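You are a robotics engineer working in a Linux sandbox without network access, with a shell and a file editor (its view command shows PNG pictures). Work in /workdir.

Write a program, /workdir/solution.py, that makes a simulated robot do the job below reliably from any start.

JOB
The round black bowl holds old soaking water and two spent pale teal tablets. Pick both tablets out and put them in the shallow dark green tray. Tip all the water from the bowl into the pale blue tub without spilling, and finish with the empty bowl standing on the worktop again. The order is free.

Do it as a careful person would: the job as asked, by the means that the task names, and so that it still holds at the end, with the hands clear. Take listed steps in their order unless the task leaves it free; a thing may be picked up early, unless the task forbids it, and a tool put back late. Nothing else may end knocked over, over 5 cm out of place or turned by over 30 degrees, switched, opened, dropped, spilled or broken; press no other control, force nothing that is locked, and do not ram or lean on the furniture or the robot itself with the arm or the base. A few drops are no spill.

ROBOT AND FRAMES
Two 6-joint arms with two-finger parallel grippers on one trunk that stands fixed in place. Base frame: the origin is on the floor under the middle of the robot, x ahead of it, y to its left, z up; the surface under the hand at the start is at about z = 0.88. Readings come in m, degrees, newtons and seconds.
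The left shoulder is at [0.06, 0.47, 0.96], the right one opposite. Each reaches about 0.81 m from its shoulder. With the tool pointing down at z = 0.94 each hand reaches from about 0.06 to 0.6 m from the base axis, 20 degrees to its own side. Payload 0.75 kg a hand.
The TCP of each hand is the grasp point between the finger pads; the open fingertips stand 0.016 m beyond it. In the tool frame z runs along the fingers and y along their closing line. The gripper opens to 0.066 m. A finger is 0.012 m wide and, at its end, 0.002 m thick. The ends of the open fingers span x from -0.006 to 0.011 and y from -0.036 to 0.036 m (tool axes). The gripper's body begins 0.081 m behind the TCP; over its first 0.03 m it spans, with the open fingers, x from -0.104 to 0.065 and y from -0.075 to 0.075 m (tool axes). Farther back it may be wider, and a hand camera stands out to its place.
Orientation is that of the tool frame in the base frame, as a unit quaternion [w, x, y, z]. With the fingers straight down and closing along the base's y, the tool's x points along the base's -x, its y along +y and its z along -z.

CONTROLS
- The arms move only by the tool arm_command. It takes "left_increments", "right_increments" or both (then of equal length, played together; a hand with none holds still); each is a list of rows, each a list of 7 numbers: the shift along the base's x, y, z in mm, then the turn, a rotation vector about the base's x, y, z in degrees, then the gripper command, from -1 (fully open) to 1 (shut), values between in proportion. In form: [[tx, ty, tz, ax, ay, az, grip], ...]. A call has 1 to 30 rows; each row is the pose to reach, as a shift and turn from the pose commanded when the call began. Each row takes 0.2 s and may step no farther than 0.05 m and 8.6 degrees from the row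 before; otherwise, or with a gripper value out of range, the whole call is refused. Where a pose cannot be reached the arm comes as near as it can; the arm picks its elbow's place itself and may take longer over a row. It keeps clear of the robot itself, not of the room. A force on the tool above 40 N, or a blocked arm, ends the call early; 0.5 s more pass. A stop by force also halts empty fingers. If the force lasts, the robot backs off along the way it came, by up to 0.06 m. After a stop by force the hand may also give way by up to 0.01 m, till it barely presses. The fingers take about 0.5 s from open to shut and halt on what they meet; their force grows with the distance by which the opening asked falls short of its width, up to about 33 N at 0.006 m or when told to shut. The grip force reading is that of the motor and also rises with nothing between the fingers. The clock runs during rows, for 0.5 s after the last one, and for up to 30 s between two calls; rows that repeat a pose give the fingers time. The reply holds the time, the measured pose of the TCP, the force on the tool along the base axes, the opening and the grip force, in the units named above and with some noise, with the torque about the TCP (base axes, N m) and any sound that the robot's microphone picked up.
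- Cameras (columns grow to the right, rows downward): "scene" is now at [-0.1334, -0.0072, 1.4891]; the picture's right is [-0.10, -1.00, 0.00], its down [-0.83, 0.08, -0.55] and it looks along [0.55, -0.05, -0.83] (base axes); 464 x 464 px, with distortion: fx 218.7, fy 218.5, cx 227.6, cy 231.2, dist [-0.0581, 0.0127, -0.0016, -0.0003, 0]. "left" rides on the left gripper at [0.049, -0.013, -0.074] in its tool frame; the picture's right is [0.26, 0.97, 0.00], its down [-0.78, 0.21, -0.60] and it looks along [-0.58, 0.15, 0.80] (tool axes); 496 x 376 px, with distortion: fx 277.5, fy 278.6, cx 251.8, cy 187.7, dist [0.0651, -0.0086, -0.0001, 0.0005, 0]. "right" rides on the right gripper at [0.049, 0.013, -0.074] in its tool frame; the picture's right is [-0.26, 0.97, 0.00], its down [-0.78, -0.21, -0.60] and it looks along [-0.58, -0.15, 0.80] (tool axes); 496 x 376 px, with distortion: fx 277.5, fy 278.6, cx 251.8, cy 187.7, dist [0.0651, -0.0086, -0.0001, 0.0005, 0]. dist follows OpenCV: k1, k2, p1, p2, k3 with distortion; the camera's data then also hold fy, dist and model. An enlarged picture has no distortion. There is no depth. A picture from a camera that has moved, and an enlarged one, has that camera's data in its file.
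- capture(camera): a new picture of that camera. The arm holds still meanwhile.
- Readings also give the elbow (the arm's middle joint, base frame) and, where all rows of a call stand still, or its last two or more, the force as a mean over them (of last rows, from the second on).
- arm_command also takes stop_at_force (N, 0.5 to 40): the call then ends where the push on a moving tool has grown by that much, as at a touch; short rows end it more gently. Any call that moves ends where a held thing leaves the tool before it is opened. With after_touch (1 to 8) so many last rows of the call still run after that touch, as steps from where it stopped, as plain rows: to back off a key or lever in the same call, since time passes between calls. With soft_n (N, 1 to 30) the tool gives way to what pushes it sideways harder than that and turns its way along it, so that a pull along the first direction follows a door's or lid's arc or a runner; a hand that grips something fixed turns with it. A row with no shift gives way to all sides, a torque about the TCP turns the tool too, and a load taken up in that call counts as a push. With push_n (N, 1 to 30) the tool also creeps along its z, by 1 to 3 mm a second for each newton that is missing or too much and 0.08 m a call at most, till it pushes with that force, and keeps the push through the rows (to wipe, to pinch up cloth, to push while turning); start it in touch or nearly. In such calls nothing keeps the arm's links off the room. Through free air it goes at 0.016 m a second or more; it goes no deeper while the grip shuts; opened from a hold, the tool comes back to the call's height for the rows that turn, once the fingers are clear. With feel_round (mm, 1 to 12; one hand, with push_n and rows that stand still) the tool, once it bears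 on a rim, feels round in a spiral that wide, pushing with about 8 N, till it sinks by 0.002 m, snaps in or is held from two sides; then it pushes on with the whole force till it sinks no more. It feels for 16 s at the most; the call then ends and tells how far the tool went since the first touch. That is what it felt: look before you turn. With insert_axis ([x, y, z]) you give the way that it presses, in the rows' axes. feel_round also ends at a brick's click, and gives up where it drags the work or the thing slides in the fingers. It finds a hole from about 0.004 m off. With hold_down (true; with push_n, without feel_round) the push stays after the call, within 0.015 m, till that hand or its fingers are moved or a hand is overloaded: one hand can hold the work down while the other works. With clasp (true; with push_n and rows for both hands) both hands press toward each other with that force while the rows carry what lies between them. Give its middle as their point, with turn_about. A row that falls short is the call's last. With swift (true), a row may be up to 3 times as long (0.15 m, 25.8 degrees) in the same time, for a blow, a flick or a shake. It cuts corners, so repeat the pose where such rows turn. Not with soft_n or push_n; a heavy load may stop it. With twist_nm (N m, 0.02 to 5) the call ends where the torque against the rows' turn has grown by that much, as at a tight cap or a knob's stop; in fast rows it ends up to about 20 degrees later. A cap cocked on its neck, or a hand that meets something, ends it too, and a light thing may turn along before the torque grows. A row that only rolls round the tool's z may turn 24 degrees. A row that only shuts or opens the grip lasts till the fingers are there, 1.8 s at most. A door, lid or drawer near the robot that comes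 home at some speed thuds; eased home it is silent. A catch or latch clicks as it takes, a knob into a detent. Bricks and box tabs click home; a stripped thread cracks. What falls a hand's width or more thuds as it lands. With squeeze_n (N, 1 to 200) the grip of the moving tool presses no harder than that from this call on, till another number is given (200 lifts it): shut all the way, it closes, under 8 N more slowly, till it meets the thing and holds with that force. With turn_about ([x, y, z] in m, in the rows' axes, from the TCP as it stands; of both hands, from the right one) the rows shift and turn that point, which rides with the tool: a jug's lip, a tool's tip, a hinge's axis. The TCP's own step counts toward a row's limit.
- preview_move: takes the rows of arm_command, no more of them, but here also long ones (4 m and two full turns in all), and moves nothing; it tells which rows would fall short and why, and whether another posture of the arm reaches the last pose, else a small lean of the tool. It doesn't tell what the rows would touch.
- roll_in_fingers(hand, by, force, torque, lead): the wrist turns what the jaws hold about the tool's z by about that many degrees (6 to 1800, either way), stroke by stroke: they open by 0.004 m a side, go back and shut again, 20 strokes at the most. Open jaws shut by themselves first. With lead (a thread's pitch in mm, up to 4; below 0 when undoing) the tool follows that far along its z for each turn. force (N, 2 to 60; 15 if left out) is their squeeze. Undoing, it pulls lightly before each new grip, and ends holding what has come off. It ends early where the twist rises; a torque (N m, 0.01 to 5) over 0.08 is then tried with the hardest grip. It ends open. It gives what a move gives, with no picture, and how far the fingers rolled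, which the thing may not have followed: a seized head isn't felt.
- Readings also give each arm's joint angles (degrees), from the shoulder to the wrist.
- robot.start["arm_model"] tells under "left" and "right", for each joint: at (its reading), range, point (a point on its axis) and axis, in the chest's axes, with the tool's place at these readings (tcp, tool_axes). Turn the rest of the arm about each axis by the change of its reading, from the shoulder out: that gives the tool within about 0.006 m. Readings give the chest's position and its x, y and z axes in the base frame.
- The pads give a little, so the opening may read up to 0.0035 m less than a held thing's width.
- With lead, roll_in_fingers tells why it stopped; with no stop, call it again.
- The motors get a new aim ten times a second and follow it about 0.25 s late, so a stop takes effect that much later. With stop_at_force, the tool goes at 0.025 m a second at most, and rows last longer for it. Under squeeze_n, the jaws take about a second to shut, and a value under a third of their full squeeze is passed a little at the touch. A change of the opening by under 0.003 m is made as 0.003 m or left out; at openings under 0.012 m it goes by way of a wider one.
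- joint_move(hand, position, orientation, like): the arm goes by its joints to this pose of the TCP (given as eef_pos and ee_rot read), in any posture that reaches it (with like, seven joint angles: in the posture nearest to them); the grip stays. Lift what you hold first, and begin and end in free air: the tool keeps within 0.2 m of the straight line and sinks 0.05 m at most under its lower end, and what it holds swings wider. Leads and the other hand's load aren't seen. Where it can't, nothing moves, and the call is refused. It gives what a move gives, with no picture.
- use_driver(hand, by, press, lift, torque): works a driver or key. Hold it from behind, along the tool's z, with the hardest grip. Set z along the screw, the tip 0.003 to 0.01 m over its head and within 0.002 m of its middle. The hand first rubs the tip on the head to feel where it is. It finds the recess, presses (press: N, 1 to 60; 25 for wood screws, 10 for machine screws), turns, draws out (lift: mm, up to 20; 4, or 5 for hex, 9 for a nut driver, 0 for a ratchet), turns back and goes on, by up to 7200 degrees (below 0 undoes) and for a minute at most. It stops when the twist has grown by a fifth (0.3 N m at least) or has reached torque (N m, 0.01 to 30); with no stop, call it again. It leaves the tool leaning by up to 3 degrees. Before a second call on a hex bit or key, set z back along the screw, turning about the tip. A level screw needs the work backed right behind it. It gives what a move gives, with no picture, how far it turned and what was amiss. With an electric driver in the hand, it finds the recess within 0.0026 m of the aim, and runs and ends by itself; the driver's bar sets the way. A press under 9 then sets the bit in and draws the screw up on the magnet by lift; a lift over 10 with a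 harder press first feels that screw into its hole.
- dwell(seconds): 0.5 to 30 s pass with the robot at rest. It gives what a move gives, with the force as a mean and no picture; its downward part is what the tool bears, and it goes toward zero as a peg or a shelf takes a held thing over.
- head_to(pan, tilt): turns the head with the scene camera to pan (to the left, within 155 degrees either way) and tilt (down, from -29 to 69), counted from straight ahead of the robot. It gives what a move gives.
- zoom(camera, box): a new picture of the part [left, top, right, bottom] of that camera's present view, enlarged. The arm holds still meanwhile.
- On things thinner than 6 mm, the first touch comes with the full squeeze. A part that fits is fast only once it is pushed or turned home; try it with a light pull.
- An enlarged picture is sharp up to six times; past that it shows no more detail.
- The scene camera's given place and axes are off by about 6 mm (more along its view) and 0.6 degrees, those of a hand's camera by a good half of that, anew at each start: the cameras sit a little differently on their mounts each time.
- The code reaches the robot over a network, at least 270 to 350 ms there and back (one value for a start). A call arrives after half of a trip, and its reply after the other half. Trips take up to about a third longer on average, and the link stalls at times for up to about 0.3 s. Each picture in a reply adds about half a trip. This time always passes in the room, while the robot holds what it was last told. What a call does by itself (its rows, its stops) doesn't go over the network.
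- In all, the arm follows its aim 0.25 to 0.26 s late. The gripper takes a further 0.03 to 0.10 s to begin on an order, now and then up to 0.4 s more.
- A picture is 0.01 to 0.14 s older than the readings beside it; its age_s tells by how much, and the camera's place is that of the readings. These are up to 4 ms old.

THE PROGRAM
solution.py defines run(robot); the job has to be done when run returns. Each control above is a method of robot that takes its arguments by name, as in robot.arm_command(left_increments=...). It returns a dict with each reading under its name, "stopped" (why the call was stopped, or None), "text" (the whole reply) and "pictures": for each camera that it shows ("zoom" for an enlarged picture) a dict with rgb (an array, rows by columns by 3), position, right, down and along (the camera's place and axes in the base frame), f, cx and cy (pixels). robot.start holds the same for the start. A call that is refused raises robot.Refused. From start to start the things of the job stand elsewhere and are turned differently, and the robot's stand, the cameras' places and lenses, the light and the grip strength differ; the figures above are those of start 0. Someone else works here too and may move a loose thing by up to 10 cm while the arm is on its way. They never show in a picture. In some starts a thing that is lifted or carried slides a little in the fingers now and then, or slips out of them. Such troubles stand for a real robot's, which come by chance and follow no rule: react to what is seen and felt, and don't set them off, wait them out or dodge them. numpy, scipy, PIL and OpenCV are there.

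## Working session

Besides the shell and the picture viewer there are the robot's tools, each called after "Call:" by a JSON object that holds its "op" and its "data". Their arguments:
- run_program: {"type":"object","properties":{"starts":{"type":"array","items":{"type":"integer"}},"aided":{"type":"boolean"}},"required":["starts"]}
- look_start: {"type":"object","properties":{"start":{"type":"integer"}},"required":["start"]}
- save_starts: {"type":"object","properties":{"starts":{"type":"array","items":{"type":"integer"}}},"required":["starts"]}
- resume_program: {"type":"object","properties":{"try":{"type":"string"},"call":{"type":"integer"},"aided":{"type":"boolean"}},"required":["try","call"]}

Start 0 reads:
clock: 0.0
left_eef_pos: [0.2622, 0.1252, 1.1613]
left_ee_rot: [-0.003, 0.001, 1.0, 0.005]
left_force: [0.4, -1.2, 0.0]
left_ft_torque: [-0.04, -0.04, 0.01]
left_finger_gap: 0.0659
left_finger_force: 0.0
left_joint angles: [59.6, 13.7, 0.0, 52.0, 0.1, 115.0, 59.5]
left_elbow: [0.125, 0.359, 1.237]
right_eef_pos: [0.3007, -0.4701, 1.1584]
right_ee_rot: [-0.003, 0.002, 1.0, 0.0]
right_force: [-0.2, 0.0, 0.6]
right_ft_torque: [-0.01, 0.0, 0.03]
right_finger_gap: 0.0659
right_finger_force: 0.0
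right_joint angles: [0.0, -19.2, 0.0, 90.7, 0.0, 108.9, 0.1]
right_elbow: [0.0179, -0.4699, 1.2629]
chest position: [-0.0001, -0.0002, 0.96]
chest axes: [[1.0, 0.0, 0.0], [0.0, 1.0, 0.0], [0.0, 0.0, 1.0]]
head pan, tilt: [-5.6, 56.3]
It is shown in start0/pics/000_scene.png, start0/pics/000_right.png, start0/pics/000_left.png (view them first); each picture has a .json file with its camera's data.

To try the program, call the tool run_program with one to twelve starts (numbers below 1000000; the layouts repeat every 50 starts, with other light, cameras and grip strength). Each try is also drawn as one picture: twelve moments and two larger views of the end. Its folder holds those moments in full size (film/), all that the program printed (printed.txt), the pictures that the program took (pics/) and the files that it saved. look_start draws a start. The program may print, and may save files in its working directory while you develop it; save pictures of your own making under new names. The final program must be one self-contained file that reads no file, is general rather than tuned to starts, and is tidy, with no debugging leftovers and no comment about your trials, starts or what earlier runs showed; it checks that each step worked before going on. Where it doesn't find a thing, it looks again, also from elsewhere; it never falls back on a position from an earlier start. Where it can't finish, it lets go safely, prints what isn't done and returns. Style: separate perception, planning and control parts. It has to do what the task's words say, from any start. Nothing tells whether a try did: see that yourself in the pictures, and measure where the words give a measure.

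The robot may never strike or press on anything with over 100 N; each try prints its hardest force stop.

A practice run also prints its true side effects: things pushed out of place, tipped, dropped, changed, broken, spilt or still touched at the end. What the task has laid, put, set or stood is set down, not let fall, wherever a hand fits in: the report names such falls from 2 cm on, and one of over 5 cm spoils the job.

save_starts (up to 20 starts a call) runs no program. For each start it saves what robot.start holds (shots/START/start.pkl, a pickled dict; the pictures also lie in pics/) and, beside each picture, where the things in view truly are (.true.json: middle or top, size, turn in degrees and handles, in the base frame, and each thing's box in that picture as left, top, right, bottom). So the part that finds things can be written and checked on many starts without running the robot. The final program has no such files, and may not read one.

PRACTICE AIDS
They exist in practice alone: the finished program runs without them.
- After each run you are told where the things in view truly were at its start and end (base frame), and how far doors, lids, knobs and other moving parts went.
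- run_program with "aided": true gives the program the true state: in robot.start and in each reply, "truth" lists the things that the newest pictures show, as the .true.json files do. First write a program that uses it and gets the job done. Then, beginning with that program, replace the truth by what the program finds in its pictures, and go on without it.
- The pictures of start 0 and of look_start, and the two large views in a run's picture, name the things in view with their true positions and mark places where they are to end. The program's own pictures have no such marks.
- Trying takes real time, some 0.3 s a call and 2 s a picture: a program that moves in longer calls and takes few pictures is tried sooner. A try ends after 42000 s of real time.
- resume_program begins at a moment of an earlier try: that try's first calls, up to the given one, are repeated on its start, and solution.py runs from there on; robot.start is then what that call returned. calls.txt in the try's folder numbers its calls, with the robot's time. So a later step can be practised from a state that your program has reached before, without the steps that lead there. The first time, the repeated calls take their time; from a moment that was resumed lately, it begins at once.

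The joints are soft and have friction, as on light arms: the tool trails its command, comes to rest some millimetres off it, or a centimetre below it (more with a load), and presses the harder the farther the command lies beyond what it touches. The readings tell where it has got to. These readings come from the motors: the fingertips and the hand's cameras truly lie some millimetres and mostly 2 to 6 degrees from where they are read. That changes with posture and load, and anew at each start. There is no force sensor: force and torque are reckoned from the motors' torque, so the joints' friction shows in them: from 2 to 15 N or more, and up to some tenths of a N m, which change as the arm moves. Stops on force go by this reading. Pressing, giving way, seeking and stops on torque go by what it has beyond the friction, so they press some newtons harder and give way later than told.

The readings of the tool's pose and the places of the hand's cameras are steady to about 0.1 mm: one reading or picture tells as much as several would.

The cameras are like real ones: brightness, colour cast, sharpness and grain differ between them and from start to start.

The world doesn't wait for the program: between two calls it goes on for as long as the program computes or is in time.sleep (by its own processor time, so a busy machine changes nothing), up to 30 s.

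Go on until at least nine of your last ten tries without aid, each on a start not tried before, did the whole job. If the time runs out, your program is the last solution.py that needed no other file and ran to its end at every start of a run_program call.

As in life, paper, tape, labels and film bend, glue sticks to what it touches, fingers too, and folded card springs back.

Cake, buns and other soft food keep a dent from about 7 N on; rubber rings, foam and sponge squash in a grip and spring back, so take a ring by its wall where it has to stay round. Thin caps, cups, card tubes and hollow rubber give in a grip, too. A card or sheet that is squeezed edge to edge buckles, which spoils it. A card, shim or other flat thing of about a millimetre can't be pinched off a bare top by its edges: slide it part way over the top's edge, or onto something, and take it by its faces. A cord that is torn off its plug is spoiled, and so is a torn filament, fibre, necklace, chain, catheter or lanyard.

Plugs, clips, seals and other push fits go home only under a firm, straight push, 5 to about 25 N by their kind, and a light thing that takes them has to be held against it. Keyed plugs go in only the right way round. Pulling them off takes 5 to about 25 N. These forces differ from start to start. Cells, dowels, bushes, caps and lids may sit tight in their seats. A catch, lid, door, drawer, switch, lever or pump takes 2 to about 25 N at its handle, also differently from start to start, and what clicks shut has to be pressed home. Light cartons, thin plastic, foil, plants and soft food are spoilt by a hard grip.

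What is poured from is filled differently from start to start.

```bash
cd /workdir && ls -laR . | head -50 && cat start0/pics/*.json
```

```text
.:
total 16
drwxr-xr-x  4 agent agent 4096 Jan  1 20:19 .
drwxr-xr-x 22 root  root  4096 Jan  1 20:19 ..
drwxr-xr-x  2 agent agent 4096 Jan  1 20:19 pics
drwxr-xr-x  3 agent agent 4096 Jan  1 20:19 start0

./pics:
total 8
drwxr-xr-x 2 agent agent 4096 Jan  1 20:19 .
drwxr-xr-x 4 agent agent 4096 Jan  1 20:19 ..

./start0:
total 12
drwxr-xr-x 3 agent agent 4096 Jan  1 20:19 .
drwxr-xr-x 4 agent agent 4096 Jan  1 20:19 ..
drwxr-xr-x 2 agent agent 4096 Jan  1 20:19 pics

./start0/pics:
total 876
drwxr-xr-x 2 agent agent   4096 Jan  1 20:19 .
drwxr-xr-x 3 agent agent   4096 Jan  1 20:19 ..
-rw-r--r-- 1 agent agent    275 Jan  1  1970 000_left.json
-rw-r--r-- 1 agent agent 250833 Jan  1  1970 000_left.png
-rw-r--r-- 1 agent agent    278 Jan  1  1970 000_right.json
-rw-r--r-- 1 agent agent 274805 Jan  1  1970 000_right.png
-rw-r--r-- 1 agent agent    281 Jan  1  1970 000_scene.json
-rw-r--r-- 1 agent agent 342126 Jan  1  1970 000_scene.png
{"position": [0.2134, 0.1112, 1.2355], "right": [-0.254, 0.9672, 0.011], "down": [0.7801, 0.1982, 0.5934], "along": [0.5717, 0.1593, -0.8048], "f": 277.5, "cx": 251.8, "cy": 187.7, "fy": 278.6, "dist": [0.0651, -0.0086, -0.0001, 0.0005, 0], "model": "radial", "age_s": 0.097}{"position": [0.2519, -0.4573, 1.2324], "right": [0.2597, 0.9657, -0.0018], "down": [0.7786, -0.2083, 0.592], "along": [0.5713, -0.1551, -0.8059], "f": 277.5, "cx": 251.8, "cy": 187.7, "fy": 278.6, "dist": [0.0651, -0.0086, -0.0001, 0.0005, 0], "model": "radial", "age_s": 0.11}{"position": [-0.1334, -0.0072, 1.4891], "right": [-0.0969, -0.9953, 0.0], "down": [-0.8283, 0.0807, -0.5545], "along": [0.5518, -0.0537, -0.8322], "f":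 218.7, "cx": 227.6, "cy": 231.2, "fy": 218.5, "dist": [-0.0581, 0.0127, -0.0016, -0.0003, 0], "model": "radial", "age_s": 0.111}
```

View /workdir/start0/pics/000_scene.png

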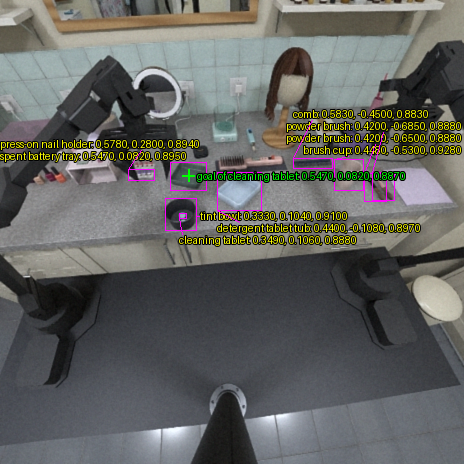

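View /workdir/start0/pics/000_right.png

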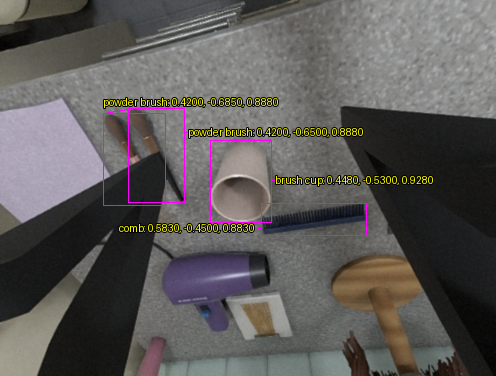

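View /workdir/start0/pics/000_left.png

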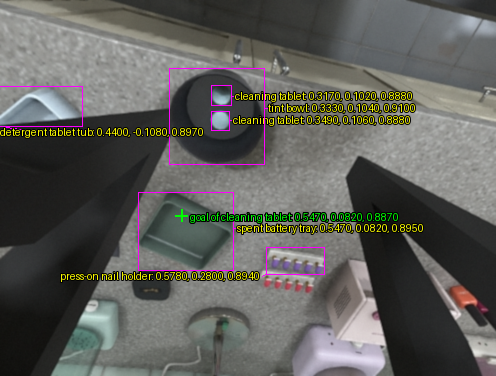

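Call:
{"op": "save_starts", "data": {"starts": [0,1,2,3,4,5,6,7,8,9,10,11,12,13,14,15,16,17,18,19]}}

```text
shots/0: start.pkl, pics/000_scene.true.json, pics/000_right.true.json, pics/000_left.true.json
shots/1: start.pkl, pics/000_scene.true.json, pics/000_right.true.json, pics/000_left.true.json
shots/2: start.pkl, pics/000_scene.true.json, pics/000_right.true.json, pics/000_left.true.json
shots/3: start.pkl, pics/000_scene.true.json, pics/000_right.true.json, pics/000_left.true.json
shots/4: start.pkl, pics/000_scene.true.json, pics/000_right.true.json, pics/000_left.true.json
shots/5: start.pkl, pics/000_scene.true.json, pics/000_right.true.json, pics/000_left.true.json
shots/6: start.pkl, pics/000_scene.true.json, pics/000_right.true.json, pics/000_left.true.json
shots/7: start.pkl, pics/000_scene.true.json, pics/000_right.true.json, pics/000_left.true.json
shots/8: start.pkl, pics/000_scene.true.json, pics/000_right.true.json, pics/000_left.true.json
shots/9: start.pkl, pics/000_scene.true.json, pics/000_right.true.json, pics/000_left.true.json
shots/10: start.pkl, pics/000_scene.true.json, pics/000_right.true.json, pics/000_left.true.json
shots/11: start.pkl, pics/000_scene.true.json, pics/000_right.true.json, pics/000_left.true.json
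shots/12: start.pkl, pics/000_scene.true.json, pics/000_right.true.json, pics/000_left.true.json
shots/13: start.pkl, pics/000_scene.true.json, pics/000_right.true.json, pics/000_left.true.json
shots/14: start.pkl, pics/000_scene.true.json, pics/000_right.true.json, pics/000_left.true.json
shots/15: start.pkl, pics/000_scene.true.json, pics/000_right.true.json, pics/000_left.true.json
shots/16: start.pkl, pics/000_scene.true.json, pics/000_right.true.json, pics/000_left.true.json
shots/17: start.pkl, pics/000_scene.true.json, pics/000_right.true.json, pics/000_left.true.json
shots/18: start.pkl, pics/000_scene.true.json, pics/000_right.true.json, pics/000_left.true.json
shots/19: start.pkl, pics/000_scene.true.json, pics/000_right.true.json, pics/000_left.true.json
```

```bash
cd /workdir && ls -R shots | head -30; ls pics | head; nproc; free -g; python -c "import cv2, scipy, numpy; print(cv2.__version__, scipy.__version__, numpy.__version__)"; python --version; pip list 2>/dev/null
```

```text
shots:
0
1
10
11
12
13
14
15
16
17
18
19
2
3
4
5
6
7
8
9

shots/0:
pics
start.pkl

shots/0/pics:
000_left.json
000_left.png
000_left.true.json
2
               total        used        free      shared  buff/cache   available
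Mem:               3           0           3           0           0           3
Swap:              0           0           0
4.12.0 1.16.1 2.3.5
Python 3.13.15
```

```bash
cd /workdir && mkdir -p dev && cat > dev/mont.py <<'E'
import sys,pickle,numpy as np,cv2
def mont(ims,cols):
    h=max(i.shape[0] for i in ims); w=max(i.shape[1] for i in ims)
    rows=(len(ims)+cols-1)//cols
    M=np.zeros((rows*h,cols*w,3),np.uint8)
    for k,i in enumerate(ims):
        M[k//cols*h:k//cols*h+i.shape[0],k%cols*w:k%cols*w+i.shape[1]]=i
    return M
if __name__=='__main__':
    ims=[]
    for s in range(20):
        d=pickle.load(open(f'shots/{s}/start.pkl','rb'))
        im=cv2.resize(d['pictures']['scene']['rgb'][60:300,60:400,::-1].copy(),None,fx=1.4,fy=1.4,interpolation=cv2.INTER_CUBIC)
        cv2.putText(im,str(s),(5,20),0,0.7,(0,255,255),2)
        ims.append(im)
    cv2.imwrite('dev/m0.png',mont(ims[:12],3));cv2.imwrite('dev/m1.png',mont(ims[12:],3))
E
python dev/mont.py
```

```text
(no output)
```

View /workdir/dev/m0.png

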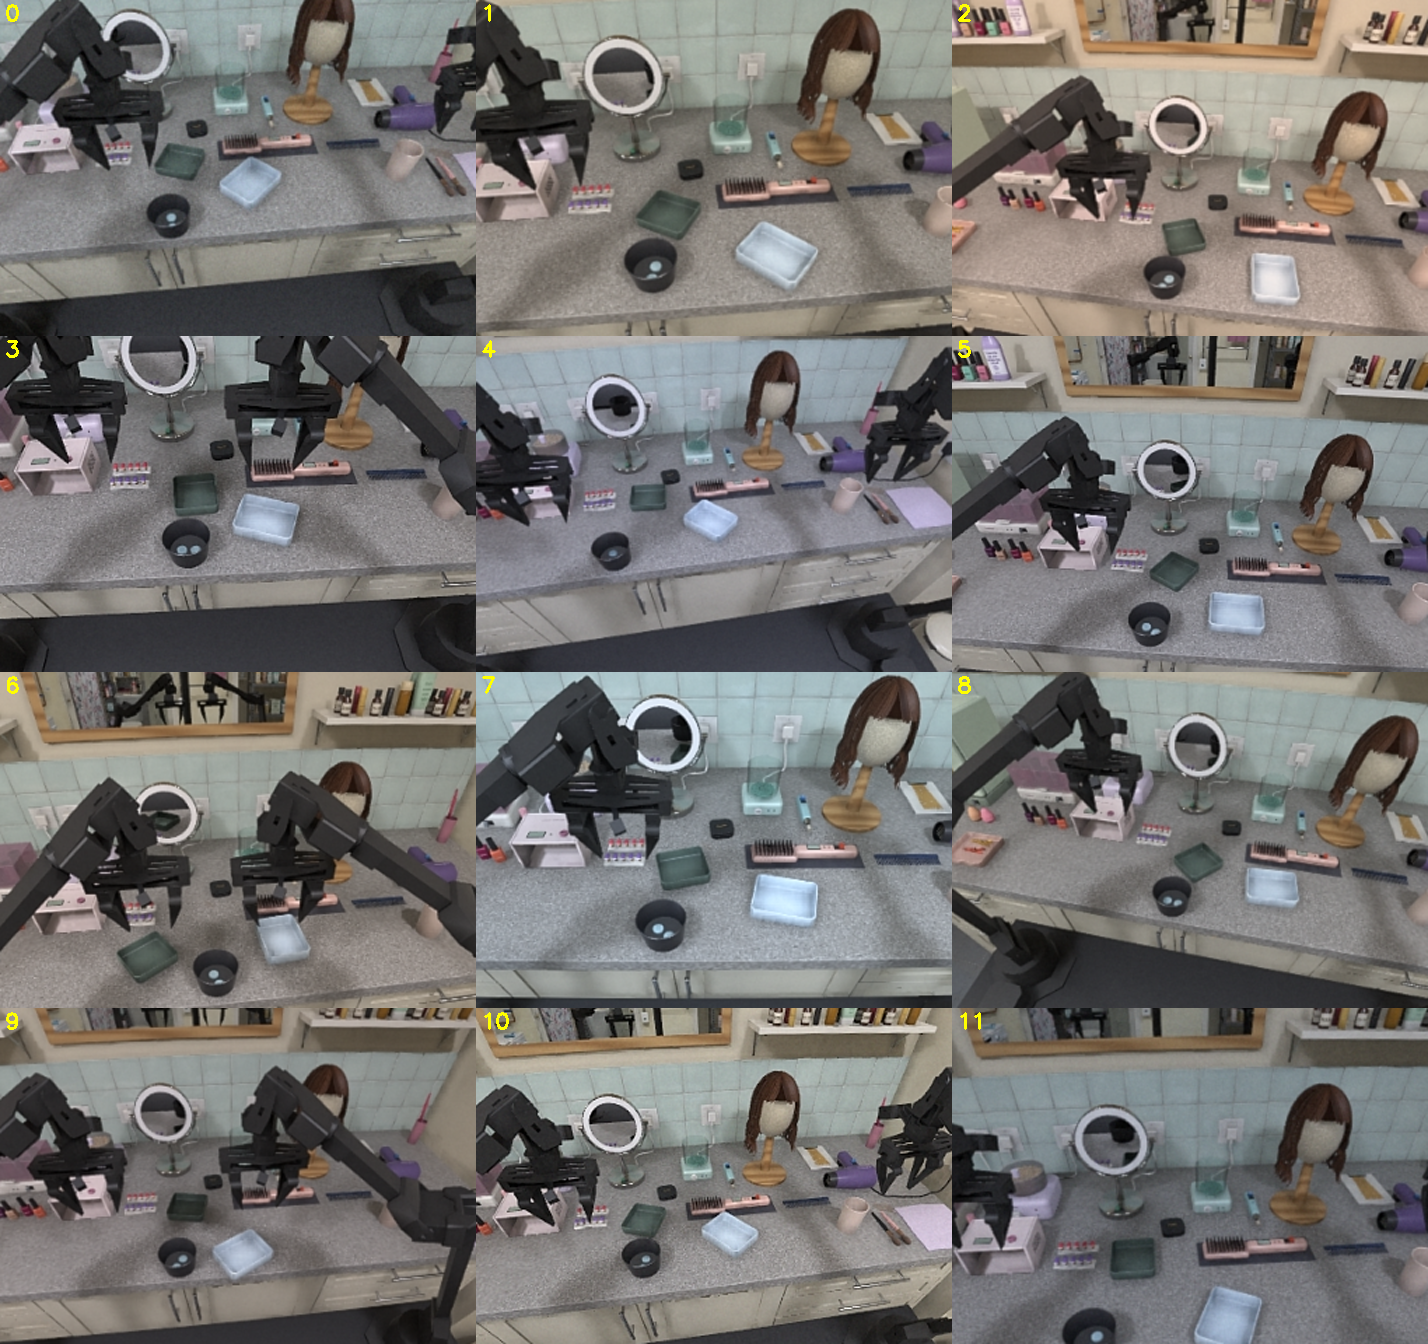

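View /workdir/dev/m1.png

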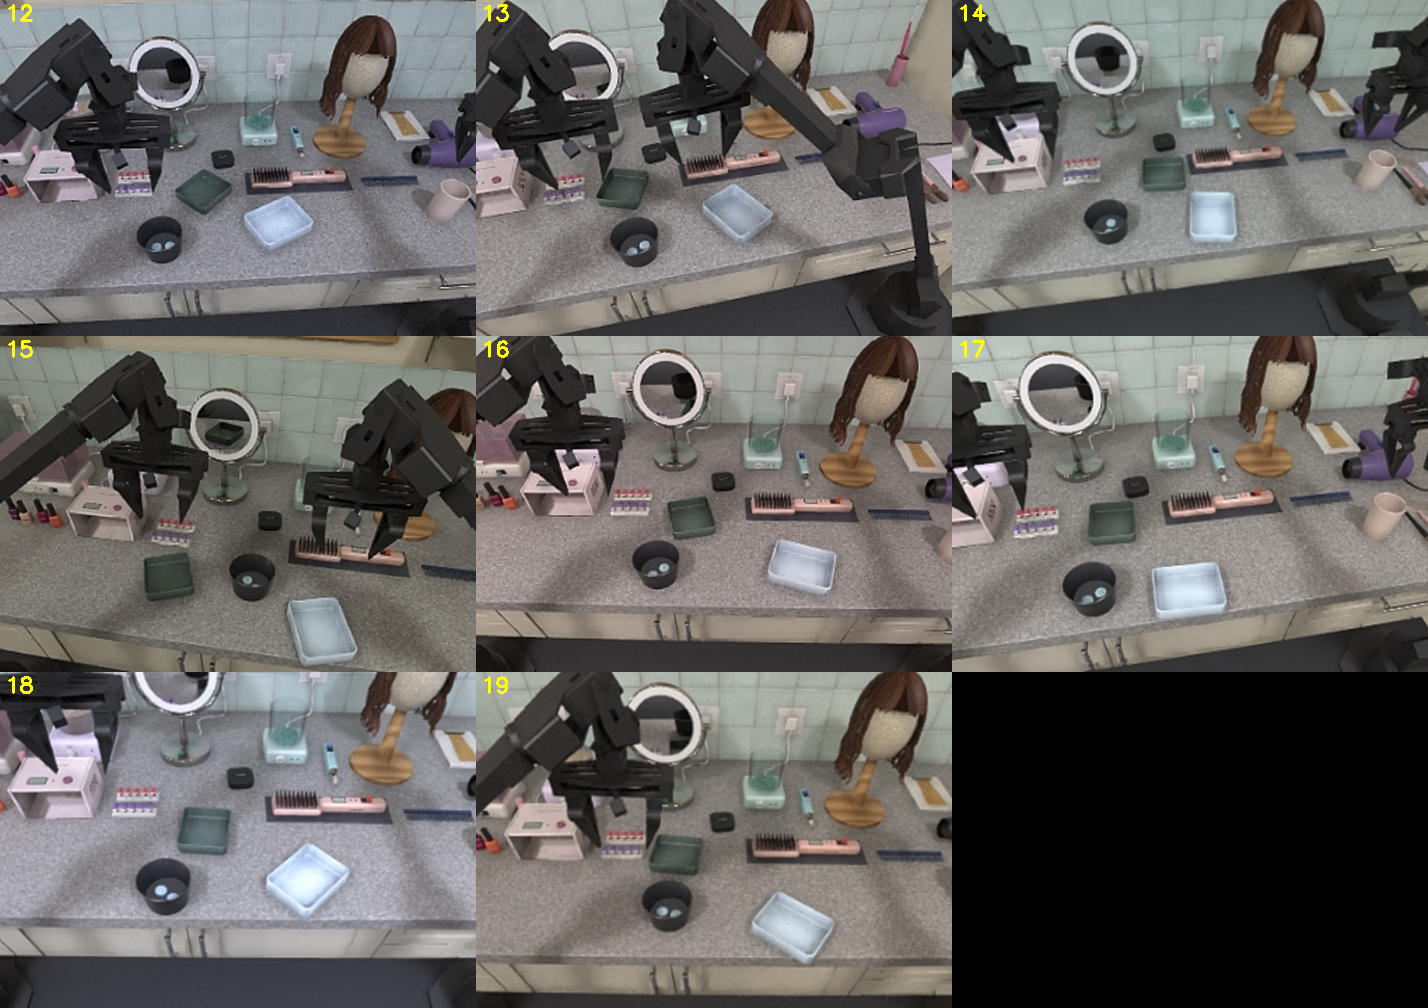

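```bash
cd /workdir && python -c "
import json,pickle
for s in range(20):
    d=pickle.load(open(f'shots/{s}/start.pkl','rb'))
    T={}
    for c in ['scene','left','right']:
        for t in json.load(open(f'shots/{s}/pics/000_{c}.true.json'))['things']:
            T[(t['name'],tuple(t['centre']))]=t
    print(s,d['left_eef_pos'],d['right_eef_pos'],d['head pan, tilt'],d['chest position'])
    for k,t in sorted(T.items()):
        print('    ',t['name'],t['centre'],t['size'],t['yaw'],t['tilt'],t['foot_top_z']) if any(w in t['name'] for w in ['tablet','tray','bowl']) else None
    print('      others:',[(t['name'],t['centre'][:2]) for t in T.values() if not any(w in t['name'] for w in ['tablet','tray','bowl'])])
"
```

```text
0 [0.2622, 0.1252, 1.1613] [0.3007, -0.4701, 1.1584] [-5.6, 56.3] [-0.0001, -0.0002, 0.96]
     cleaning tablet [0.317, 0.102, 0.888] [0.024, 0.024, 0.007] -173.0 0 [0.885, 0.892]
     cleaning tablet [0.349, 0.106, 0.888] [0.024, 0.024, 0.007] -173.0 0 [0.885, 0.892]
     detergent tablet tub [0.44, -0.108, 0.897] [0.14, 0.11, 0.035] -45.0 0 [0.88, 0.915]
     spent battery tray [0.547, 0.082, 0.895] [0.11, 0.12, 0.03] 158.0 0 [0.88, 0.91]
     tint bowl [0.333, 0.104, 0.91] [0.104, 0.099, 0.06] -173.0 0 [0.88, 0.94]
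      others: [('brush cup', [0.448, -0.53]), ('powder brush', [0.42, -0.65]), ('powder brush', [0.42, -0.685]), ('comb', [0.583, -0.45]), ('press-on nail holder', [0.578, 0.28])]
1 [0.3064, 0.1785, 1.1613] [0.3002, -0.4707, 1.1585] [-4.7, 48.6] [0.0001, 0.0, 0.9601]
     cleaning tablet [0.305, 0.075, 0.888] [0.024, 0.024, 0.007] -14.0 0 [0.885, 0.892]
     cleaning tablet [0.337, 0.067, 0.888] [0.024, 0.024, 0.007] -14.0 0 [0.885, 0.892]
     detergent tablet tub [0.338, -0.185, 0.897] [0.14, 0.11, 0.035] -133.0 0 [0.88, 0.915]
     spent battery tray [0.482, 0.038, 0.895] [0.11, 0.12, 0.03] 150.0 0 [0.88, 0.91]
     tint bowl [0.321, 0.071, 0.91] [0.104, 0.099, 0.06] -14.0 0 [0.88, 0.94]
      others: [('brush cup', [0.398, -0.58]), ('press-on nail holder', [0.528, 0.23]), ('powder brush', [0.37, -0.7]), ('nail lamp start button', [0.543, 0.365]), ('comb', [0.533, -0.5]), ('powder brush', [0.37, -0.735]), ('press-on nail holder', [0.583, 0.23]), ('nail lamp', [0.573, 0.41]), ('wig stand', [0.728, -0.4]), ('heat mat', [0.548, -0.23]), ('heated hair brush', [0.548, -0.23])]
2 [0.2885, 0.206, 1.1622] [0.3004, -0.4703, 1.1586] [8.6, 44.3] [-0.0, 0.0001, 0.9601]
     cleaning tablet [0.327, 0.145, 0.888] [0.024, 0.024, 0.007] -25.0 0 [0.885, 0.892]
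     cleaning tablet [0.357, 0.131, 0.888] [0.024, 0.024, 0.007] -24.0 0 [0.885, 0.892]
     detergent tablet tub [0.388, -0.134, 0.897] [0.14, 0.11, 0.035] 1.0 0 [0.88, 0.915]
     spent battery tray [0.514, 0.119, 0.895] [0.11, 0.12, 0.03] -67.0 0 [0.88, 0.91]
     tint bowl [0.342, 0.138, 0.91] [0.104, 0.099, 0.06] -24.0 0 [0.88, 0.94]
      others: [('brush cup', [0.448, -0.53]), ('powder brush', [0.42, -0.65]), ('powder brush', [0.42, -0.685]), ('comb', [0.583, -0.45]), ('press-on nail holder', [0.578, 0.28]), ('nail lamp start button', [0.593, 0.415])]
3 [0.2989, 0.191, 1.1618] [0.2737, -0.0964, 1.1615] [-2.5, 58.7] [-0.0002, -0.0002, 0.9601]
     cleaning tablet [0.301, 0.052, 0.888] [0.024, 0.024, 0.007] 86.0 0 [0.885, 0.892]
     cleaning tablet [0.303, 0.084, 0.888] [0.024, 0.024, 0.007] 86.0 0 [0.885, 0.892]
     detergent tablet tub [0.375, -0.116, 0.897] [0.14, 0.11, 0.035] -110.0 0 [0.88, 0.915]
     spent battery tray [0.472, 0.053, 0.895] [0.11, 0.12, 0.03] -86.0 0 [0.88, 0.91]
     tint bowl [0.302, 0.068, 0.91] [0.104, 0.099, 0.06] 86.0 0 [0.88, 0.94]
      others: [('nail lamp start button', [0.543, 0.365]), ('press-on nail holder', [0.528, 0.23]), ('press-on nail holder', [0.583, 0.23]), ('heated hair brush', [0.548, -0.23]), ('heat mat', [0.548, -0.23]), ('nail lamp', [0.573, 0.41]), ('heated hair brush switch', [0.548, -0.321])]
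4 [0.2768, 0.2221, 1.162] [0.3003, -0.4703, 1.1585] [-9.6, 54.7] [0.0001, 0.0001, 0.96]
     cleaning tablet [0.382, 0.163, 0.888] [0.024, 0.024, 0.007] -155.0 0 [0.885, 0.892]
     cleaning tablet [0.41, 0.177, 0.888] [0.024, 0.024, 0.007] -155.0 0 [0.885, 0.892]
     detergent tablet tub [0.489, -0.125, 0.897] [0.14, 0.11, 0.035] -136.0 0 [0.88, 0.915]
     spent battery tray [0.639, 0.063, 0.895] [0.11, 0.12, 0.03] 175.0 0 [0.88, 0.91]
     tint bowl [0.396, 0.17, 0.91] [0.104, 0.099, 0.06] -155.0 0 [0.88, 0.94]
      others: [('brush cup', [0.498, -0.58]), ('powder brush', [0.47, -0.7]), ('powder brush', [0.47, -0.735]), ('comb', [0.633, -0.5]), ('nail lamp start button', [0.643, 0.365]), ('press-on nail holder', [0.628, 0.23]), ('heated hair brush switch', [0.648, -0.321])]
5 [0.293, 0.1999, 1.1622] [0.3006, -0.47, 1.1581] [4.6, 44.5] [-0.0001, 0.0001, 0.96]
     cleaning tablet [0.29, 0.107, 0.888] [0.024, 0.024, 0.007] -122.0 0 [0.885, 0.892]
     cleaning tablet [0.306, 0.135, 0.888] [0.024, 0.024, 0.007] -122.0 0 [0.885, 0.892]
     detergent tablet tub [0.362, -0.096, 0.897] [0.14, 0.11, 0.035] 88.0 0 [0.88, 0.915]
     spent battery tray [0.514, 0.082, 0.895] [0.11, 0.12, 0.03] 59.0 0 [0.88, 0.91]
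     tint bowl [0.298, 0.121, 0.91] [0.104, 0.099, 0.06] -122.0 0 [0.88, 0.94]
      others: [('brush cup', [0.398, -0.58]), ('nail lamp start button', [0.543, 0.365]), ('powder brush', [0.37, -0.7]), ('press-on nail holder', [0.528, 0.23]), ('comb', [0.533, -0.5]), ('powder brush', [0.37, -0.735]), ('press-on nail holder', [0.583, 0.23]), ('nail lamp', [0.573, 0.41]), ('wig stand', [0.728, -0.4]), ('heat mat', [0.548, -0.23]), ('heated hair brush', [0.548, -0.23])]
6 [0.2791, 0.0816, 1.1614] [0.2599, -0.1298, 1.1616] [-6.5, 41.2] [0.0001, -0.0001, 0.9598]
     cleaning tablet [0.335, -0.035, 0.888] [0.024, 0.024, 0.007] 20.0 0 [0.885, 0.892]
     cleaning tablet [0.365, -0.023, 0.888] [0.024, 0.024, 0.007] 20.0 0 [0.885, 0.892]
     detergent tablet tub [0.455, -0.208, 0.897] [0.14, 0.11, 0.035] -174.0 0 [0.88, 0.915]
     spent battery tray [0.436, 0.137, 0.895] [0.11, 0.12, 0.03] -145.0 0 [0.88, 0.91]
     tint bowl [0.35, -0.029, 0.91] [0.104, 0.099, 0.06] 20.0 0 [0.88, 0.94]
      others: [('press-on nail holder', [0.578, 0.18]), ('nail lamp start button', [0.593, 0.315]), ('heated hair brush', [0.598, -0.28])]
7 [0.2578, 0.1334, 1.1613] [0.3004, -0.4704, 1.1579] [0.6, 51.8] [-0.0, -0.0, 0.9601]
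     cleaning tablet [0.293, 0.097, 0.888] [0.024, 0.024, 0.007] 52.0 0 [0.885, 0.892]
     cleaning tablet [0.313, 0.123, 0.888] [0.024, 0.024, 0.007] 52.0 0 [0.885, 0.892]
     detergent tablet tub [0.384, -0.156, 0.897] [0.14, 0.11, 0.035] -103.0 0 [0.88, 0.915]
     spent battery tray [0.493, 0.079, 0.895] [0.11, 0.12, 0.03] 14.0 0 [0.88, 0.91]
     tint bowl [0.303, 0.11, 0.91] [0.104, 0.099, 0.06] 52.0 0 [0.88, 0.94]
      others: [('brush cup', [0.398, -0.58]), ('powder brush', [0.37, -0.7]), ('comb', [0.533, -0.5]), ('powder brush', [0.37, -0.735]), ('press-on nail holder', [0.528, 0.23]), ('nail lamp start button', [0.543, 0.365]), ('press-on nail holder', [0.583, 0.23]), ('wig stand', [0.728, -0.4]), ('heat mat', [0.548, -0.23]), ('heated hair brush', [0.548, -0.23])]
8 [0.3107, 0.2805, 1.1623] [0.3001, -0.4697, 1.1584] [12.4, 55.6] [-0.0001, 0.0001, 0.96]
     detergent tablet tub [0.398, -0.111, 0.897] [0.14, 0.11, 0.035] 94.0 0 [0.88, 0.915]
     spent battery tray [0.457, 0.111, 0.895] [0.11, 0.12, 0.03] 48.0 0 [0.88, 0.91]
     tint bowl [0.295, 0.152, 0.91] [0.104, 0.099, 0.06] 81.0 0 [0.88, 0.94]
      others: [('brush cup', [0.398, -0.53]), ('powder brush', [0.37, -0.65]), ('nail lamp start button', [0.543, 0.415]), ('press-on nail holder', [0.528, 0.28]), ('powder brush', [0.37, -0.685]), ('comb', [0.533, -0.45]), ('press-on nail holder', [0.583, 0.28]), ('nail lamp', [0.573, 0.46]), ('hair dryer', [0.66, -0.632])]
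9 [0.2883, 0.2062, 1.1625] [0.2724, -0.1003, 1.161] [-6.3, 50.4] [0.0001, -0.0, 0.9602]
     cleaning tablet [0.329, 0.103, 0.888] [0.024, 0.024, 0.007] -33.0 0 [0.885, 0.892]
     cleaning tablet [0.355, 0.085, 0.888] [0.024, 0.024, 0.007] -33.0 0 [0.885, 0.892]
     detergent tablet tub [0.35, -0.084, 0.897] [0.14, 0.11, 0.035] 118.0 0 [0.88, 0.915]
     spent battery tray [0.566, 0.071, 0.895] [0.11, 0.12, 0.03] 168.0 0 [0.88, 0.91]
     tint bowl [0.342, 0.094, 0.91] [0.104, 0.099, 0.06] -33.0 0 [0.88, 0.94]
      others: [('nail lamp start button', [0.593, 0.365]), ('press-on nail holder', [0.578, 0.23]), ('heated hair brush', [0.598, -0.23]), ('press-on nail holder', [0.633, 0.23])]
10 [0.295, 0.1972, 1.1615] [0.3004, -0.4695, 1.1585] [-8.3, 48.0] [0.0, -0.0002, 0.9599]
     cleaning tablet [0.371, 0.111, 0.888] [0.024, 0.024, 0.007] 163.0 0 [0.885, 0.892]
     cleaning tablet [0.401, 0.101, 0.888] [0.024, 0.024, 0.007] 163.0 0 [0.885, 0.892]
     detergent tablet tub [0.457, -0.15, 0.897] [0.14, 0.11, 0.035] -141.0 0 [0.88, 0.915]
     spent battery tray [0.561, 0.107, 0.895] [0.11, 0.12, 0.03] -112.0 0 [0.88, 0.91]
     tint bowl [0.386, 0.106, 0.91] [0.104, 0.099, 0.06] 163.0 0 [0.88, 0.94]
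      others: [('brush cup', [0.448, -0.53]), ('powder brush', [0.42, -0.65]), ('powder brush', [0.42, -0.685]), ('comb', [0.583, -0.45]), ('press-on nail holder', [0.578, 0.28]), ('nail lamp start button', [0.593, 0.415]), ('press-on nail holder', [0.633, 0.28])]
11 [0.3132, 0.2786, 1.1629] [0.3007, -0.4708, 1.1582] [-4.0, 42.3] [-0.0001, 0.0001, 0.9599]
     cleaning tablet [0.279, 0.159, 0.888] [0.024, 0.024, 0.007] 164.0 0 [0.885, 0.892]
     cleaning tablet [0.309, 0.149, 0.888] [0.024, 0.024, 0.007] 164.0 0 [0.885, 0.892]
     detergent tablet tub [0.324, -0.125, 0.897] [0.14, 0.11, 0.035] 155.0 0 [0.88, 0.915]
     spent battery tray [0.53, 0.083, 0.895] [0.11, 0.12, 0.03] -89.0 0 [0.88, 0.91]
     tint bowl [0.294, 0.154, 0.91] [0.104, 0.099, 0.06] 164.0 0 [0.88, 0.94]
      others: [('brush cup', [0.398, -0.58]), ('nail lamp start button', [0.543, 0.365]), ('press-on nail holder', [0.528, 0.23]), ('powder brush', [0.37, -0.7]), ('comb', [0.533, -0.5]), ('nail lamp', [0.573, 0.41]), ('powder brush', [0.37, -0.735]), ('press-on nail holder', [0.583, 0.23]), ('nail polish cap', [0.546, 0.565]), ('wig stand', [0.728, -0.4]), ('heat mat', [0.548, -0.23])]
12 [0.2572, 0.1351, 1.1616] [0.3002, -0.47, 1.1582] [-3.6, 51.9] [0.0001, -0.0, 0.9599]
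     cleaning tablet [0.333, 0.151, 0.888] [0.024, 0.024, 0.007] -87.0 0 [0.885, 0.892]
     cleaning tablet [0.335, 0.119, 0.888] [0.024, 0.024, 0.007] -87.0 0 [0.885, 0.892]
     detergent tablet tub [0.382, -0.146, 0.897] [0.14, 0.11, 0.035] -63.0 0 [0.88, 0.915]
     spent battery tray [0.51, 0.037, 0.895] [0.11, 0.12, 0.03] -133.0 0 [0.88, 0.91]
     tint bowl [0.334, 0.135, 0.91] [0.104, 0.099, 0.06] -87.0 0 [0.88, 0.94]
      others: [('brush cup', [0.398, -0.58]), ('powder brush', [0.37, -0.7]), ('comb', [0.533, -0.5]), ('powder brush', [0.37, -0.735]), ('press-on nail holder', [0.528, 0.23]), ('nail lamp start button', [0.543, 0.365]), ('press-on nail holder', [0.583, 0.23]), ('wig stand', [0.728, -0.4]), ('heat mat', [0.548, -0.23]), ('heated hair brush', [0.548, -0.23])]
13 [0.2727, 0.0997, 1.1612] [0.2779, -0.0855, 1.1611] [-12.0, 53.6] [0.0001, 0.0002, 0.9601]
     cleaning tablet [0.314, 0.068, 0.888] [0.024, 0.024, 0.007] 113.0 0 [0.885, 0.892]
     cleaning tablet [0.326, 0.038, 0.888] [0.024, 0.024, 0.007] 113.0 0 [0.885, 0.892]
     detergent tablet tub [0.366, -0.19, 0.897] [0.14, 0.11, 0.035] -152.0 0 [0.88, 0.915]
     spent battery tray [0.519, 0.074, 0.895] [0.11, 0.12, 0.03] -112.0 0 [0.88, 0.91]
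     tint bowl [0.32, 0.053, 0.91] [0.104, 0.099, 0.06] 113.0 0 [0.88, 0.94]
      others: [('heated hair brush', [0.548, -0.23]), ('press-on nail holder', [0.528, 0.23]), ('heat mat', [0.548, -0.23]), ('nail lamp start button', [0.543, 0.365]), ('heated hair brush switch', [0.548, -0.321]), ('press-on nail holder', [0.583, 0.23])]
14 [0.3076, 0.1768, 1.1624] [0.3008, -0.4704, 1.1577] [-9.1, 55.7] [-0.0002, -0.0001, 0.9599]
     cleaning tablet [0.322, 0.103, 0.888] [0.024, 0.024, 0.007] 171.0 0 [0.885, 0.892]
     cleaning tablet [0.354, 0.099, 0.888] [0.024, 0.024, 0.007] 171.0 0 [0.885, 0.892]
     detergent tablet tub [0.329, -0.157, 0.897] [0.14, 0.11, 0.035] 170.0 0 [0.88, 0.915]
     spent battery tray [0.504, -0.052, 0.895] [0.11, 0.12, 0.03] -5.0 0 [0.88, 0.91]
     tint bowl [0.338, 0.101, 0.91] [0.104, 0.099, 0.06] 171.0 0 [0.88, 0.94]
      others: [('brush cup', [0.398, -0.63]), ('nail lamp start button', [0.543, 0.315]), ('press-on nail holder', [0.528, 0.18]), ('heated hair brush switch', [0.548, -0.371]), ('comb', [0.533, -0.55]), ('press-on nail holder', [0.583, 0.18]), ('powder brush', [0.37, -0.75]), ('nail lamp', [0.573, 0.36]), ('heated hair brush', [0.548, -0.28]), ('heat mat', [0.548, -0.28]), ('powder brush', [0.37, -0.785])]
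15 [0.3021, 0.1852, 1.1616] [0.2741, -0.096, 1.1607] [9.3, 47.9] [0.0001, 0.0, 0.96]
     cleaning tablet [0.399, 0.04, 0.888] [0.024, 0.024, 0.007] 44.0 0 [0.885, 0.892]
     cleaning tablet [0.423, 0.062, 0.888] [0.024, 0.024, 0.007] 44.0 0 [0.885, 0.892]
     detergent tablet tub [0.302, -0.106, 0.897] [0.14, 0.11, 0.035] -164.0 0 [0.88, 0.915]
     spent battery tray [0.399, 0.247, 0.895] [0.11, 0.12, 0.03] -69.0 0 [0.88, 0.91]
     tint bowl [0.411, 0.051, 0.91] [0.104, 0.099, 0.06] 44.0 0 [0.88, 0.94]
      others: [('press-on nail holder', [0.528, 0.28]), ('nail lamp start button', [0.543, 0.415]), ('heated hair brush', [0.548, -0.18]), ('press-on nail holder', [0.583, 0.28]), ('heat mat', [0.548, -0.18]), ('heated hair brush switch', [0.548, -0.271])]
16 [0.287, 0.2088, 1.1626] [0.3003, -0.4703, 1.1585] [1.6, 53.3] [-0.0001, 0.0002, 0.9601]
     cleaning tablet [0.313, 0.141, 0.888] [0.024, 0.024, 0.007] 131.0 0 [0.885, 0.892]
     cleaning tablet [0.333, 0.117, 0.888] [0.024, 0.024, 0.007] 131.0 0 [0.885, 0.892]
     detergent tablet tub [0.335, -0.198, 0.897] [0.14, 0.11, 0.035] 72.0 0 [0.88, 0.915]
     spent battery tray [0.494, 0.064, 0.895] [0.11, 0.12, 0.03] -76.0 0 [0.88, 0.91]
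     tint bowl [0.323, 0.129, 0.91] [0.104, 0.099, 0.06] 130.0 0 [0.88, 0.94]
      others: [('brush cup', [0.398, -0.58]), ('nail lamp start button', [0.543, 0.365]), ('powder brush', [0.37, -0.7]), ('press-on nail holder', [0.528, 0.23]), ('comb', [0.533, -0.5]), ('powder brush', [0.37, -0.735]), ('press-on nail holder', [0.583, 0.23]), ('nail lamp', [0.573, 0.41]), ('heat mat', [0.548, -0.23]), ('wig stand', [0.728, -0.4]), ('heated hair brush', [0.548, -0.23])]
17 [0.3023, 0.1861, 1.162] [0.3004, -0.47, 1.1581] [-10.4, 51.9] [-0.0001, 0.0002, 0.9599]
     cleaning tablet [0.305, 0.109, 0.888] [0.024, 0.024, 0.007] -61.0 0 [0.885, 0.892]
     cleaning tablet [0.321, 0.081, 0.888] [0.024, 0.024, 0.007] -61.0 0 [0.885, 0.892]
     detergent tablet tub [0.29, -0.097, 0.897] [0.14, 0.11, 0.035] -92.0 0 [0.88, 0.915]
     spent battery tray [0.519, 0.047, 0.895] [0.11, 0.12, 0.03] -93.0 0 [0.88, 0.91]
     tint bowl [0.313, 0.095, 0.91] [0.104, 0.099, 0.06] -61.0 0 [0.88, 0.94]
      others: [('brush cup', [0.398, -0.58]), ('press-on nail holder', [0.528, 0.23]), ('powder brush', [0.37, -0.7]), ('nail lamp start button', [0.543, 0.365]), ('comb', [0.533, -0.5]), ('heated hair brush switch', [0.548, -0.321]), ('powder brush', [0.37, -0.735]), ('press-on nail holder', [0.583, 0.23]), ('nail lamp', [0.573, 0.41]), ('wig stand', [0.728, -0.4]), ('heat mat', [0.548, -0.23])]
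18 [0.2944, 0.1972, 1.1854] [0.3007, -0.4698, 1.1583] [-0.4, 56.8] [0.0002, -0.0, 0.9599]
     cleaning tablet [0.279, 0.115, 0.888] [0.024, 0.024, 0.007] -126.0 0 [0.885, 0.892]
     cleaning tablet [0.297, 0.141, 0.888] [0.024, 0.024, 0.007] -126.0 0 [0.885, 0.892]
     detergent tablet tub [0.321, -0.153, 0.897] [0.14, 0.11, 0.035] -45.0 0 [0.88, 0.915]
     spent battery tray [0.459, 0.06, 0.895] [0.11, 0.12, 0.03] 85.0 0 [0.88, 0.91]
     tint bowl [0.288, 0.128, 0.91] [0.104, 0.099, 0.06] -126.0 0 [0.88, 0.94]
      others: [('brush cup', [0.398, -0.58]), ('powder brush', [0.37, -0.7]), ('comb', [0.533, -0.5]), ('nail lamp start button', [0.543, 0.365]), ('press-on nail holder', [0.528, 0.23]), ('powder brush', [0.37, -0.735]), ('press-on nail holder', [0.583, 0.23]), ('nail lamp', [0.573, 0.41]), ('wig stand', [0.728, -0.4]), ('heat mat', [0.548, -0.23]), ('heated hair brush', [0.548, -0.23])]
19 [0.2638, 0.121, 1.1612] [0.3005, -0.4706, 1.1584] [0.6, 52.3] [-0.0001, -0.0001, 0.96]
     cleaning tablet [0.337, 0.083, 0.888] [0.024, 0.024, 0.007] -106.0 0 [0.885, 0.892]
     cleaning tablet [0.345, 0.113, 0.888] [0.024, 0.024, 0.007] -106.0 0 [0.885, 0.892]
     detergent tablet tub [0.301, -0.161, 0.897] [0.14, 0.11, 0.035] -127.0 0 [0.88, 0.915]
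     spent battery tray [0.518, 0.093, 0.895] [0.11, 0.12, 0.03] 173.0 0 [0.88, 0.91]
     tint bowl [0.341, 0.098, 0.91] [0.104, 0.099, 0.06] -106.0 0 [0.88, 0.94]
      others: [('brush cup', [0.398, -0.58]), ('powder brush', [0.37, -0.7]), ('comb', [0.533, -0.5]), ('powder brush', [0.37, -0.735]), ('press-on nail holder', [0.528, 0.23]), ('nail lamp start button', [0.543, 0.365]), ('press-on nail holder', [0.583, 0.23]), ('wig stand', [0.728, -0.4]), ('heat mat', [0.548, -0.23]), ('heated hair brush', [0.548, -0.23])]
```

```bash
cd /workdir
cat > solution.py <<'E'
import numpy as np, pickle
from scipy.spatial.transform import Rotation as Rot
LOG=[]
def keep(tag,r):
    LOG.append((tag,r)); pickle.dump(LOG,open('log.pkl','wb'))
    print('---',tag, list(r.get('pictures',{}).keys())); print(r['text'])
    return r
def run(robot):
    s=robot.start
    print(s['truth'])
    print([a for a in dir(robot) if not a.startswith('_')])
    T={t['name']:t for t in s['truth']['things']} if isinstance(s['truth'],dict) and 'things' in s['truth'] else {t['name']:t for t in s['truth']}
    b=np.array(T['tint bowl']['centre'])
    keep('z0',robot.zoom(camera='scene',box=[140,150,270,240]))
    keep('z1',robot.zoom(camera='scene',box=[80,80,200,200]))
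    p=np.array(s['left_eef_pos'])
    d=(np.array([b[0],b[1],1.0])-p)*1000
    r=keep('m1',robot.arm_command(left_increments=[[*(d*k/10),0,0,0,-1] for k in range(1,11)]))
    print(r.keys()); print(r.get('truth'))
    keep('c1',robot.capture(camera='left'))
    keep('z2',robot.zoom(camera='left',box=[150,60,390,300]))
    keep('m2',robot.arm_command(left_increments=[[0,0,-10*k,0,0,0,-0.1] for k in range(1,4)]))
    keep('c2',robot.capture(camera='left'))
    keep('z3',robot.zoom(camera='scene',box=[130,120,250,240]))
    keep('d',robot.dwell(seconds=1))
    keep('m3',robot.arm_command(left_increments=[[0,0,20*k,0,0,0,1] for k in range(1,4)]))
    keep('c3',robot.capture(camera='left'))
    keep('pv',robot.preview_move(left_increments=[[300,-200,0,0,0,0,1]]))
    keep('h',robot.head_to(pan=0,tilt=50))
E
```

```text
(no output)
```

Call:
{"op": "run_program", "data": {"starts": [0], "aided": true}}

```text
start 0: the program ran to its end; ended at 12 s after 13 calls; force stops 0; side effects: none; picture: runs/002_start0/film.png
truly, at the start (base frame, m): cleaning tablet middle [0.317, 0.102, 0.888], turned -173.0 degrees; spent battery tray middle [0.547, 0.082, 0.895], turned 158.0 degrees; cleaning tablet middle [0.349, 0.106, 0.888], turned -173.0 degrees; tint bowl middle [0.333, 0.104, 0.91], turned -173.0 degrees; detergent tablet tub middle [0.44, -0.108, 0.897], turned -45.0 degrees; brush cup middle [0.448, -0.53, 0.928], turned 0.0 degrees; powder brush middle [0.42, -0.65, 0.888], turned 0.0 degrees; powder brush middle [0.42, -0.685, 0.888], turned 0.0 degrees; comb middle [0.583, -0.45, 0.883], turned -90.0 degrees; press-on nail holder middle [0.578, 0.28, 0.894], turned -90.0 degrees
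truly, at the end (base frame, m): cleaning tablet middle [0.317, 0.102, 0.888], turned -173.0 degrees; spent battery tray middle [0.547, 0.082, 0.895], turned 158.0 degrees; cleaning tablet middle [0.349, 0.106, 0.888], turned -173.0 degrees; tint bowl middle [0.333, 0.104, 0.91], turned -173.0 degrees; detergent tablet tub middle [0.44, -0.108, 0.897], turned -45.0 degrees; brush cup middle [0.448, -0.53, 0.928], turned 0.0 degrees; press-on nail holder middle [0.578, 0.28, 0.894], turned -90.0 degrees; powder brush middle [0.42, -0.65, 0.888], turned 0.0 degrees; powder brush middle [0.42, -0.685, 0.888], turned 0.0 degrees; press-on nail holder middle [0.633, 0.28, 0.894], turned -90.0 degrees; comb middle [0.583, -0.45, 0.883], turned -90.0 degrees; heated hair brush middle [0.598, -0.18, 0.901], turned -90.0 degrees; powder compact lid middle [0.703, 0.03, 0.895], turned to -0.0 degrees (shut 0.0, open 125.0); powder compact middle [0.703, 0.03, 0.885], turned -82.0 degrees; heat mat middle [0.598, -0.18, 0.881], turned -90.0 degrees
truly, parts that move: powder compact lid turns from 0 (shut) to 125 (open) degrees: -0 at the start, -0 to -0 on the way, -0 at the end; nail lamp start button slides from 0 (shut) to 3 (open) mm: -0 at the start, -0 to -0 on the way, -0 at the end
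[0.3308, 0.1069, 0.974]
left_ee_rot: [0.0, 0.0, 1.0, -0.002]
left_force: [0.9, -1.7, 6.0]
left_mean force: [0.96, -1.9, 6.13]
left_ft_torque: [0.32, 0.24, 0.02]
left_finger_gap: 0.036
left_finger_force: 0.0
left_joint angles: [53.2, 19.6, 0.0, 79.7, 0.2, 80.6, 53.1]
left_elbow: [0.154, 0.3441, 1.223]
right_eef_pos: [0.3005, -0.4701, 1.1585]
right_ee_rot: [-0.004, 0.002, 1.0, 0.0]
right_force: [-0.3, 0.0, -0.7]
right_mean force: [-0.26, -0.24, -1.22]
right_ft_torque: [0.04, -0.15, 0.01]
right_finger_gap: 0.0659
right_finger_force: 0.1
right_joint angles: [0.0, -19.2, 0.0, 90.6, 0.0, 109.0, 0.1]
right_elbow: [0.0179, -0.4699, 1.2629]
chest position: [-0.0001, -0.0002, 0.96]
chest axes: [[1.0, 0.0, 0.0], [0.0, 1.0, 0.0], [0.0, 0.0, 1.0]]
head pan, tilt: [-5.6, 56.3]
--- m3 []
clock: 10.1
left_eef_pos: [0.3303, 0.1072, 1.0224]
left_ee_rot: [-0.009, 0.001, 1.0, 0.01]
left_force: [-6.3, 9.7, -8.6]
left_ft_torque: [-0.33, -0.23, -0.01]
left_finger_gap: 0.0
left_finger_force: 26.2
left_joint angles: [53.2, 19.8, 0.0, 70.2, 0.2, 91.5, 53.1]
left_elbow: [0.1539, 0.3441, 1.2219]
right_eef_pos: [0.3005, -0.4701, 1.1585]
right_ee_rot: [-0.004, 0.002, 1.0, 0.0]
right_force: [-0.2, -0.6, -1.0]
right_ft_torque: [0.03, -0.17, 0.02]
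right_finger_gap: 0.0659
right_finger_force: 0.1
right_joint angles: [0.0, -19.2, 0.0, 90.6, 0.0, 109.0, 0.1]
right_elbow: [0.0179, -0.4699, 1.2629]
left joints allow a turn about the tool's z of: [220.0, -120.0]
chest position: [-0.0001, -0.0002, 0.96]
chest axes: [[1.0, 0.0, 0.0], [0.0, 1.0, 0.0], [0.0, 0.0, 1.0]]
head pan, tilt: [-5.6, 56.3]
--- c3 ['left']
taken
--- pv []
left hand would fall short: row 1 (row 1: the arm is stretched; short by 0.271 m and 0.0 degrees; no clear posture reaches the last pose from here)
--- h []
clock: 12.2
left_eef_pos: [0.3307, 0.107, 1.024]
left_ee_rot: [-0.008, 0.001, 1.0, 0.01]
left_force: [-5.2, 8.1, -6.7]
left_ft_torque: [-0.3, -0.18, -0.02]
left_finger_gap: 0.0
left_finger_force: 25.6
left_joint angles: [53.2, 19.8, 0.0, 69.9, 0.2, 91.8, 53.1]
left_elbow: [0.1539, 0.3441, 1.2219]
right_eef_pos: [0.3005, -0.4701, 1.1585]
right_ee_rot: [-0.004, 0.002, 1.0, 0.0]
right_force: [-0.7, -0.7, 0.2]
right_ft_torque: [0.04, -0.13, 0.01]
right_finger_gap: 0.0659
right_finger_force: 0.0
right_joint angles: [0.0, -19.2, 0.0, 90.6, 0.0, 109.0, 0.1]
right_elbow: [0.0179, -0.4699, 1.2629]
chest position: [-0.0001, -0.0002, 0.96]
chest axes: [[1.0, 0.0, 0.0], [0.0, 1.0, 0.0], [0.0, 0.0, 1.0]]
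head pan, tilt: [0.1, 50.1]
```

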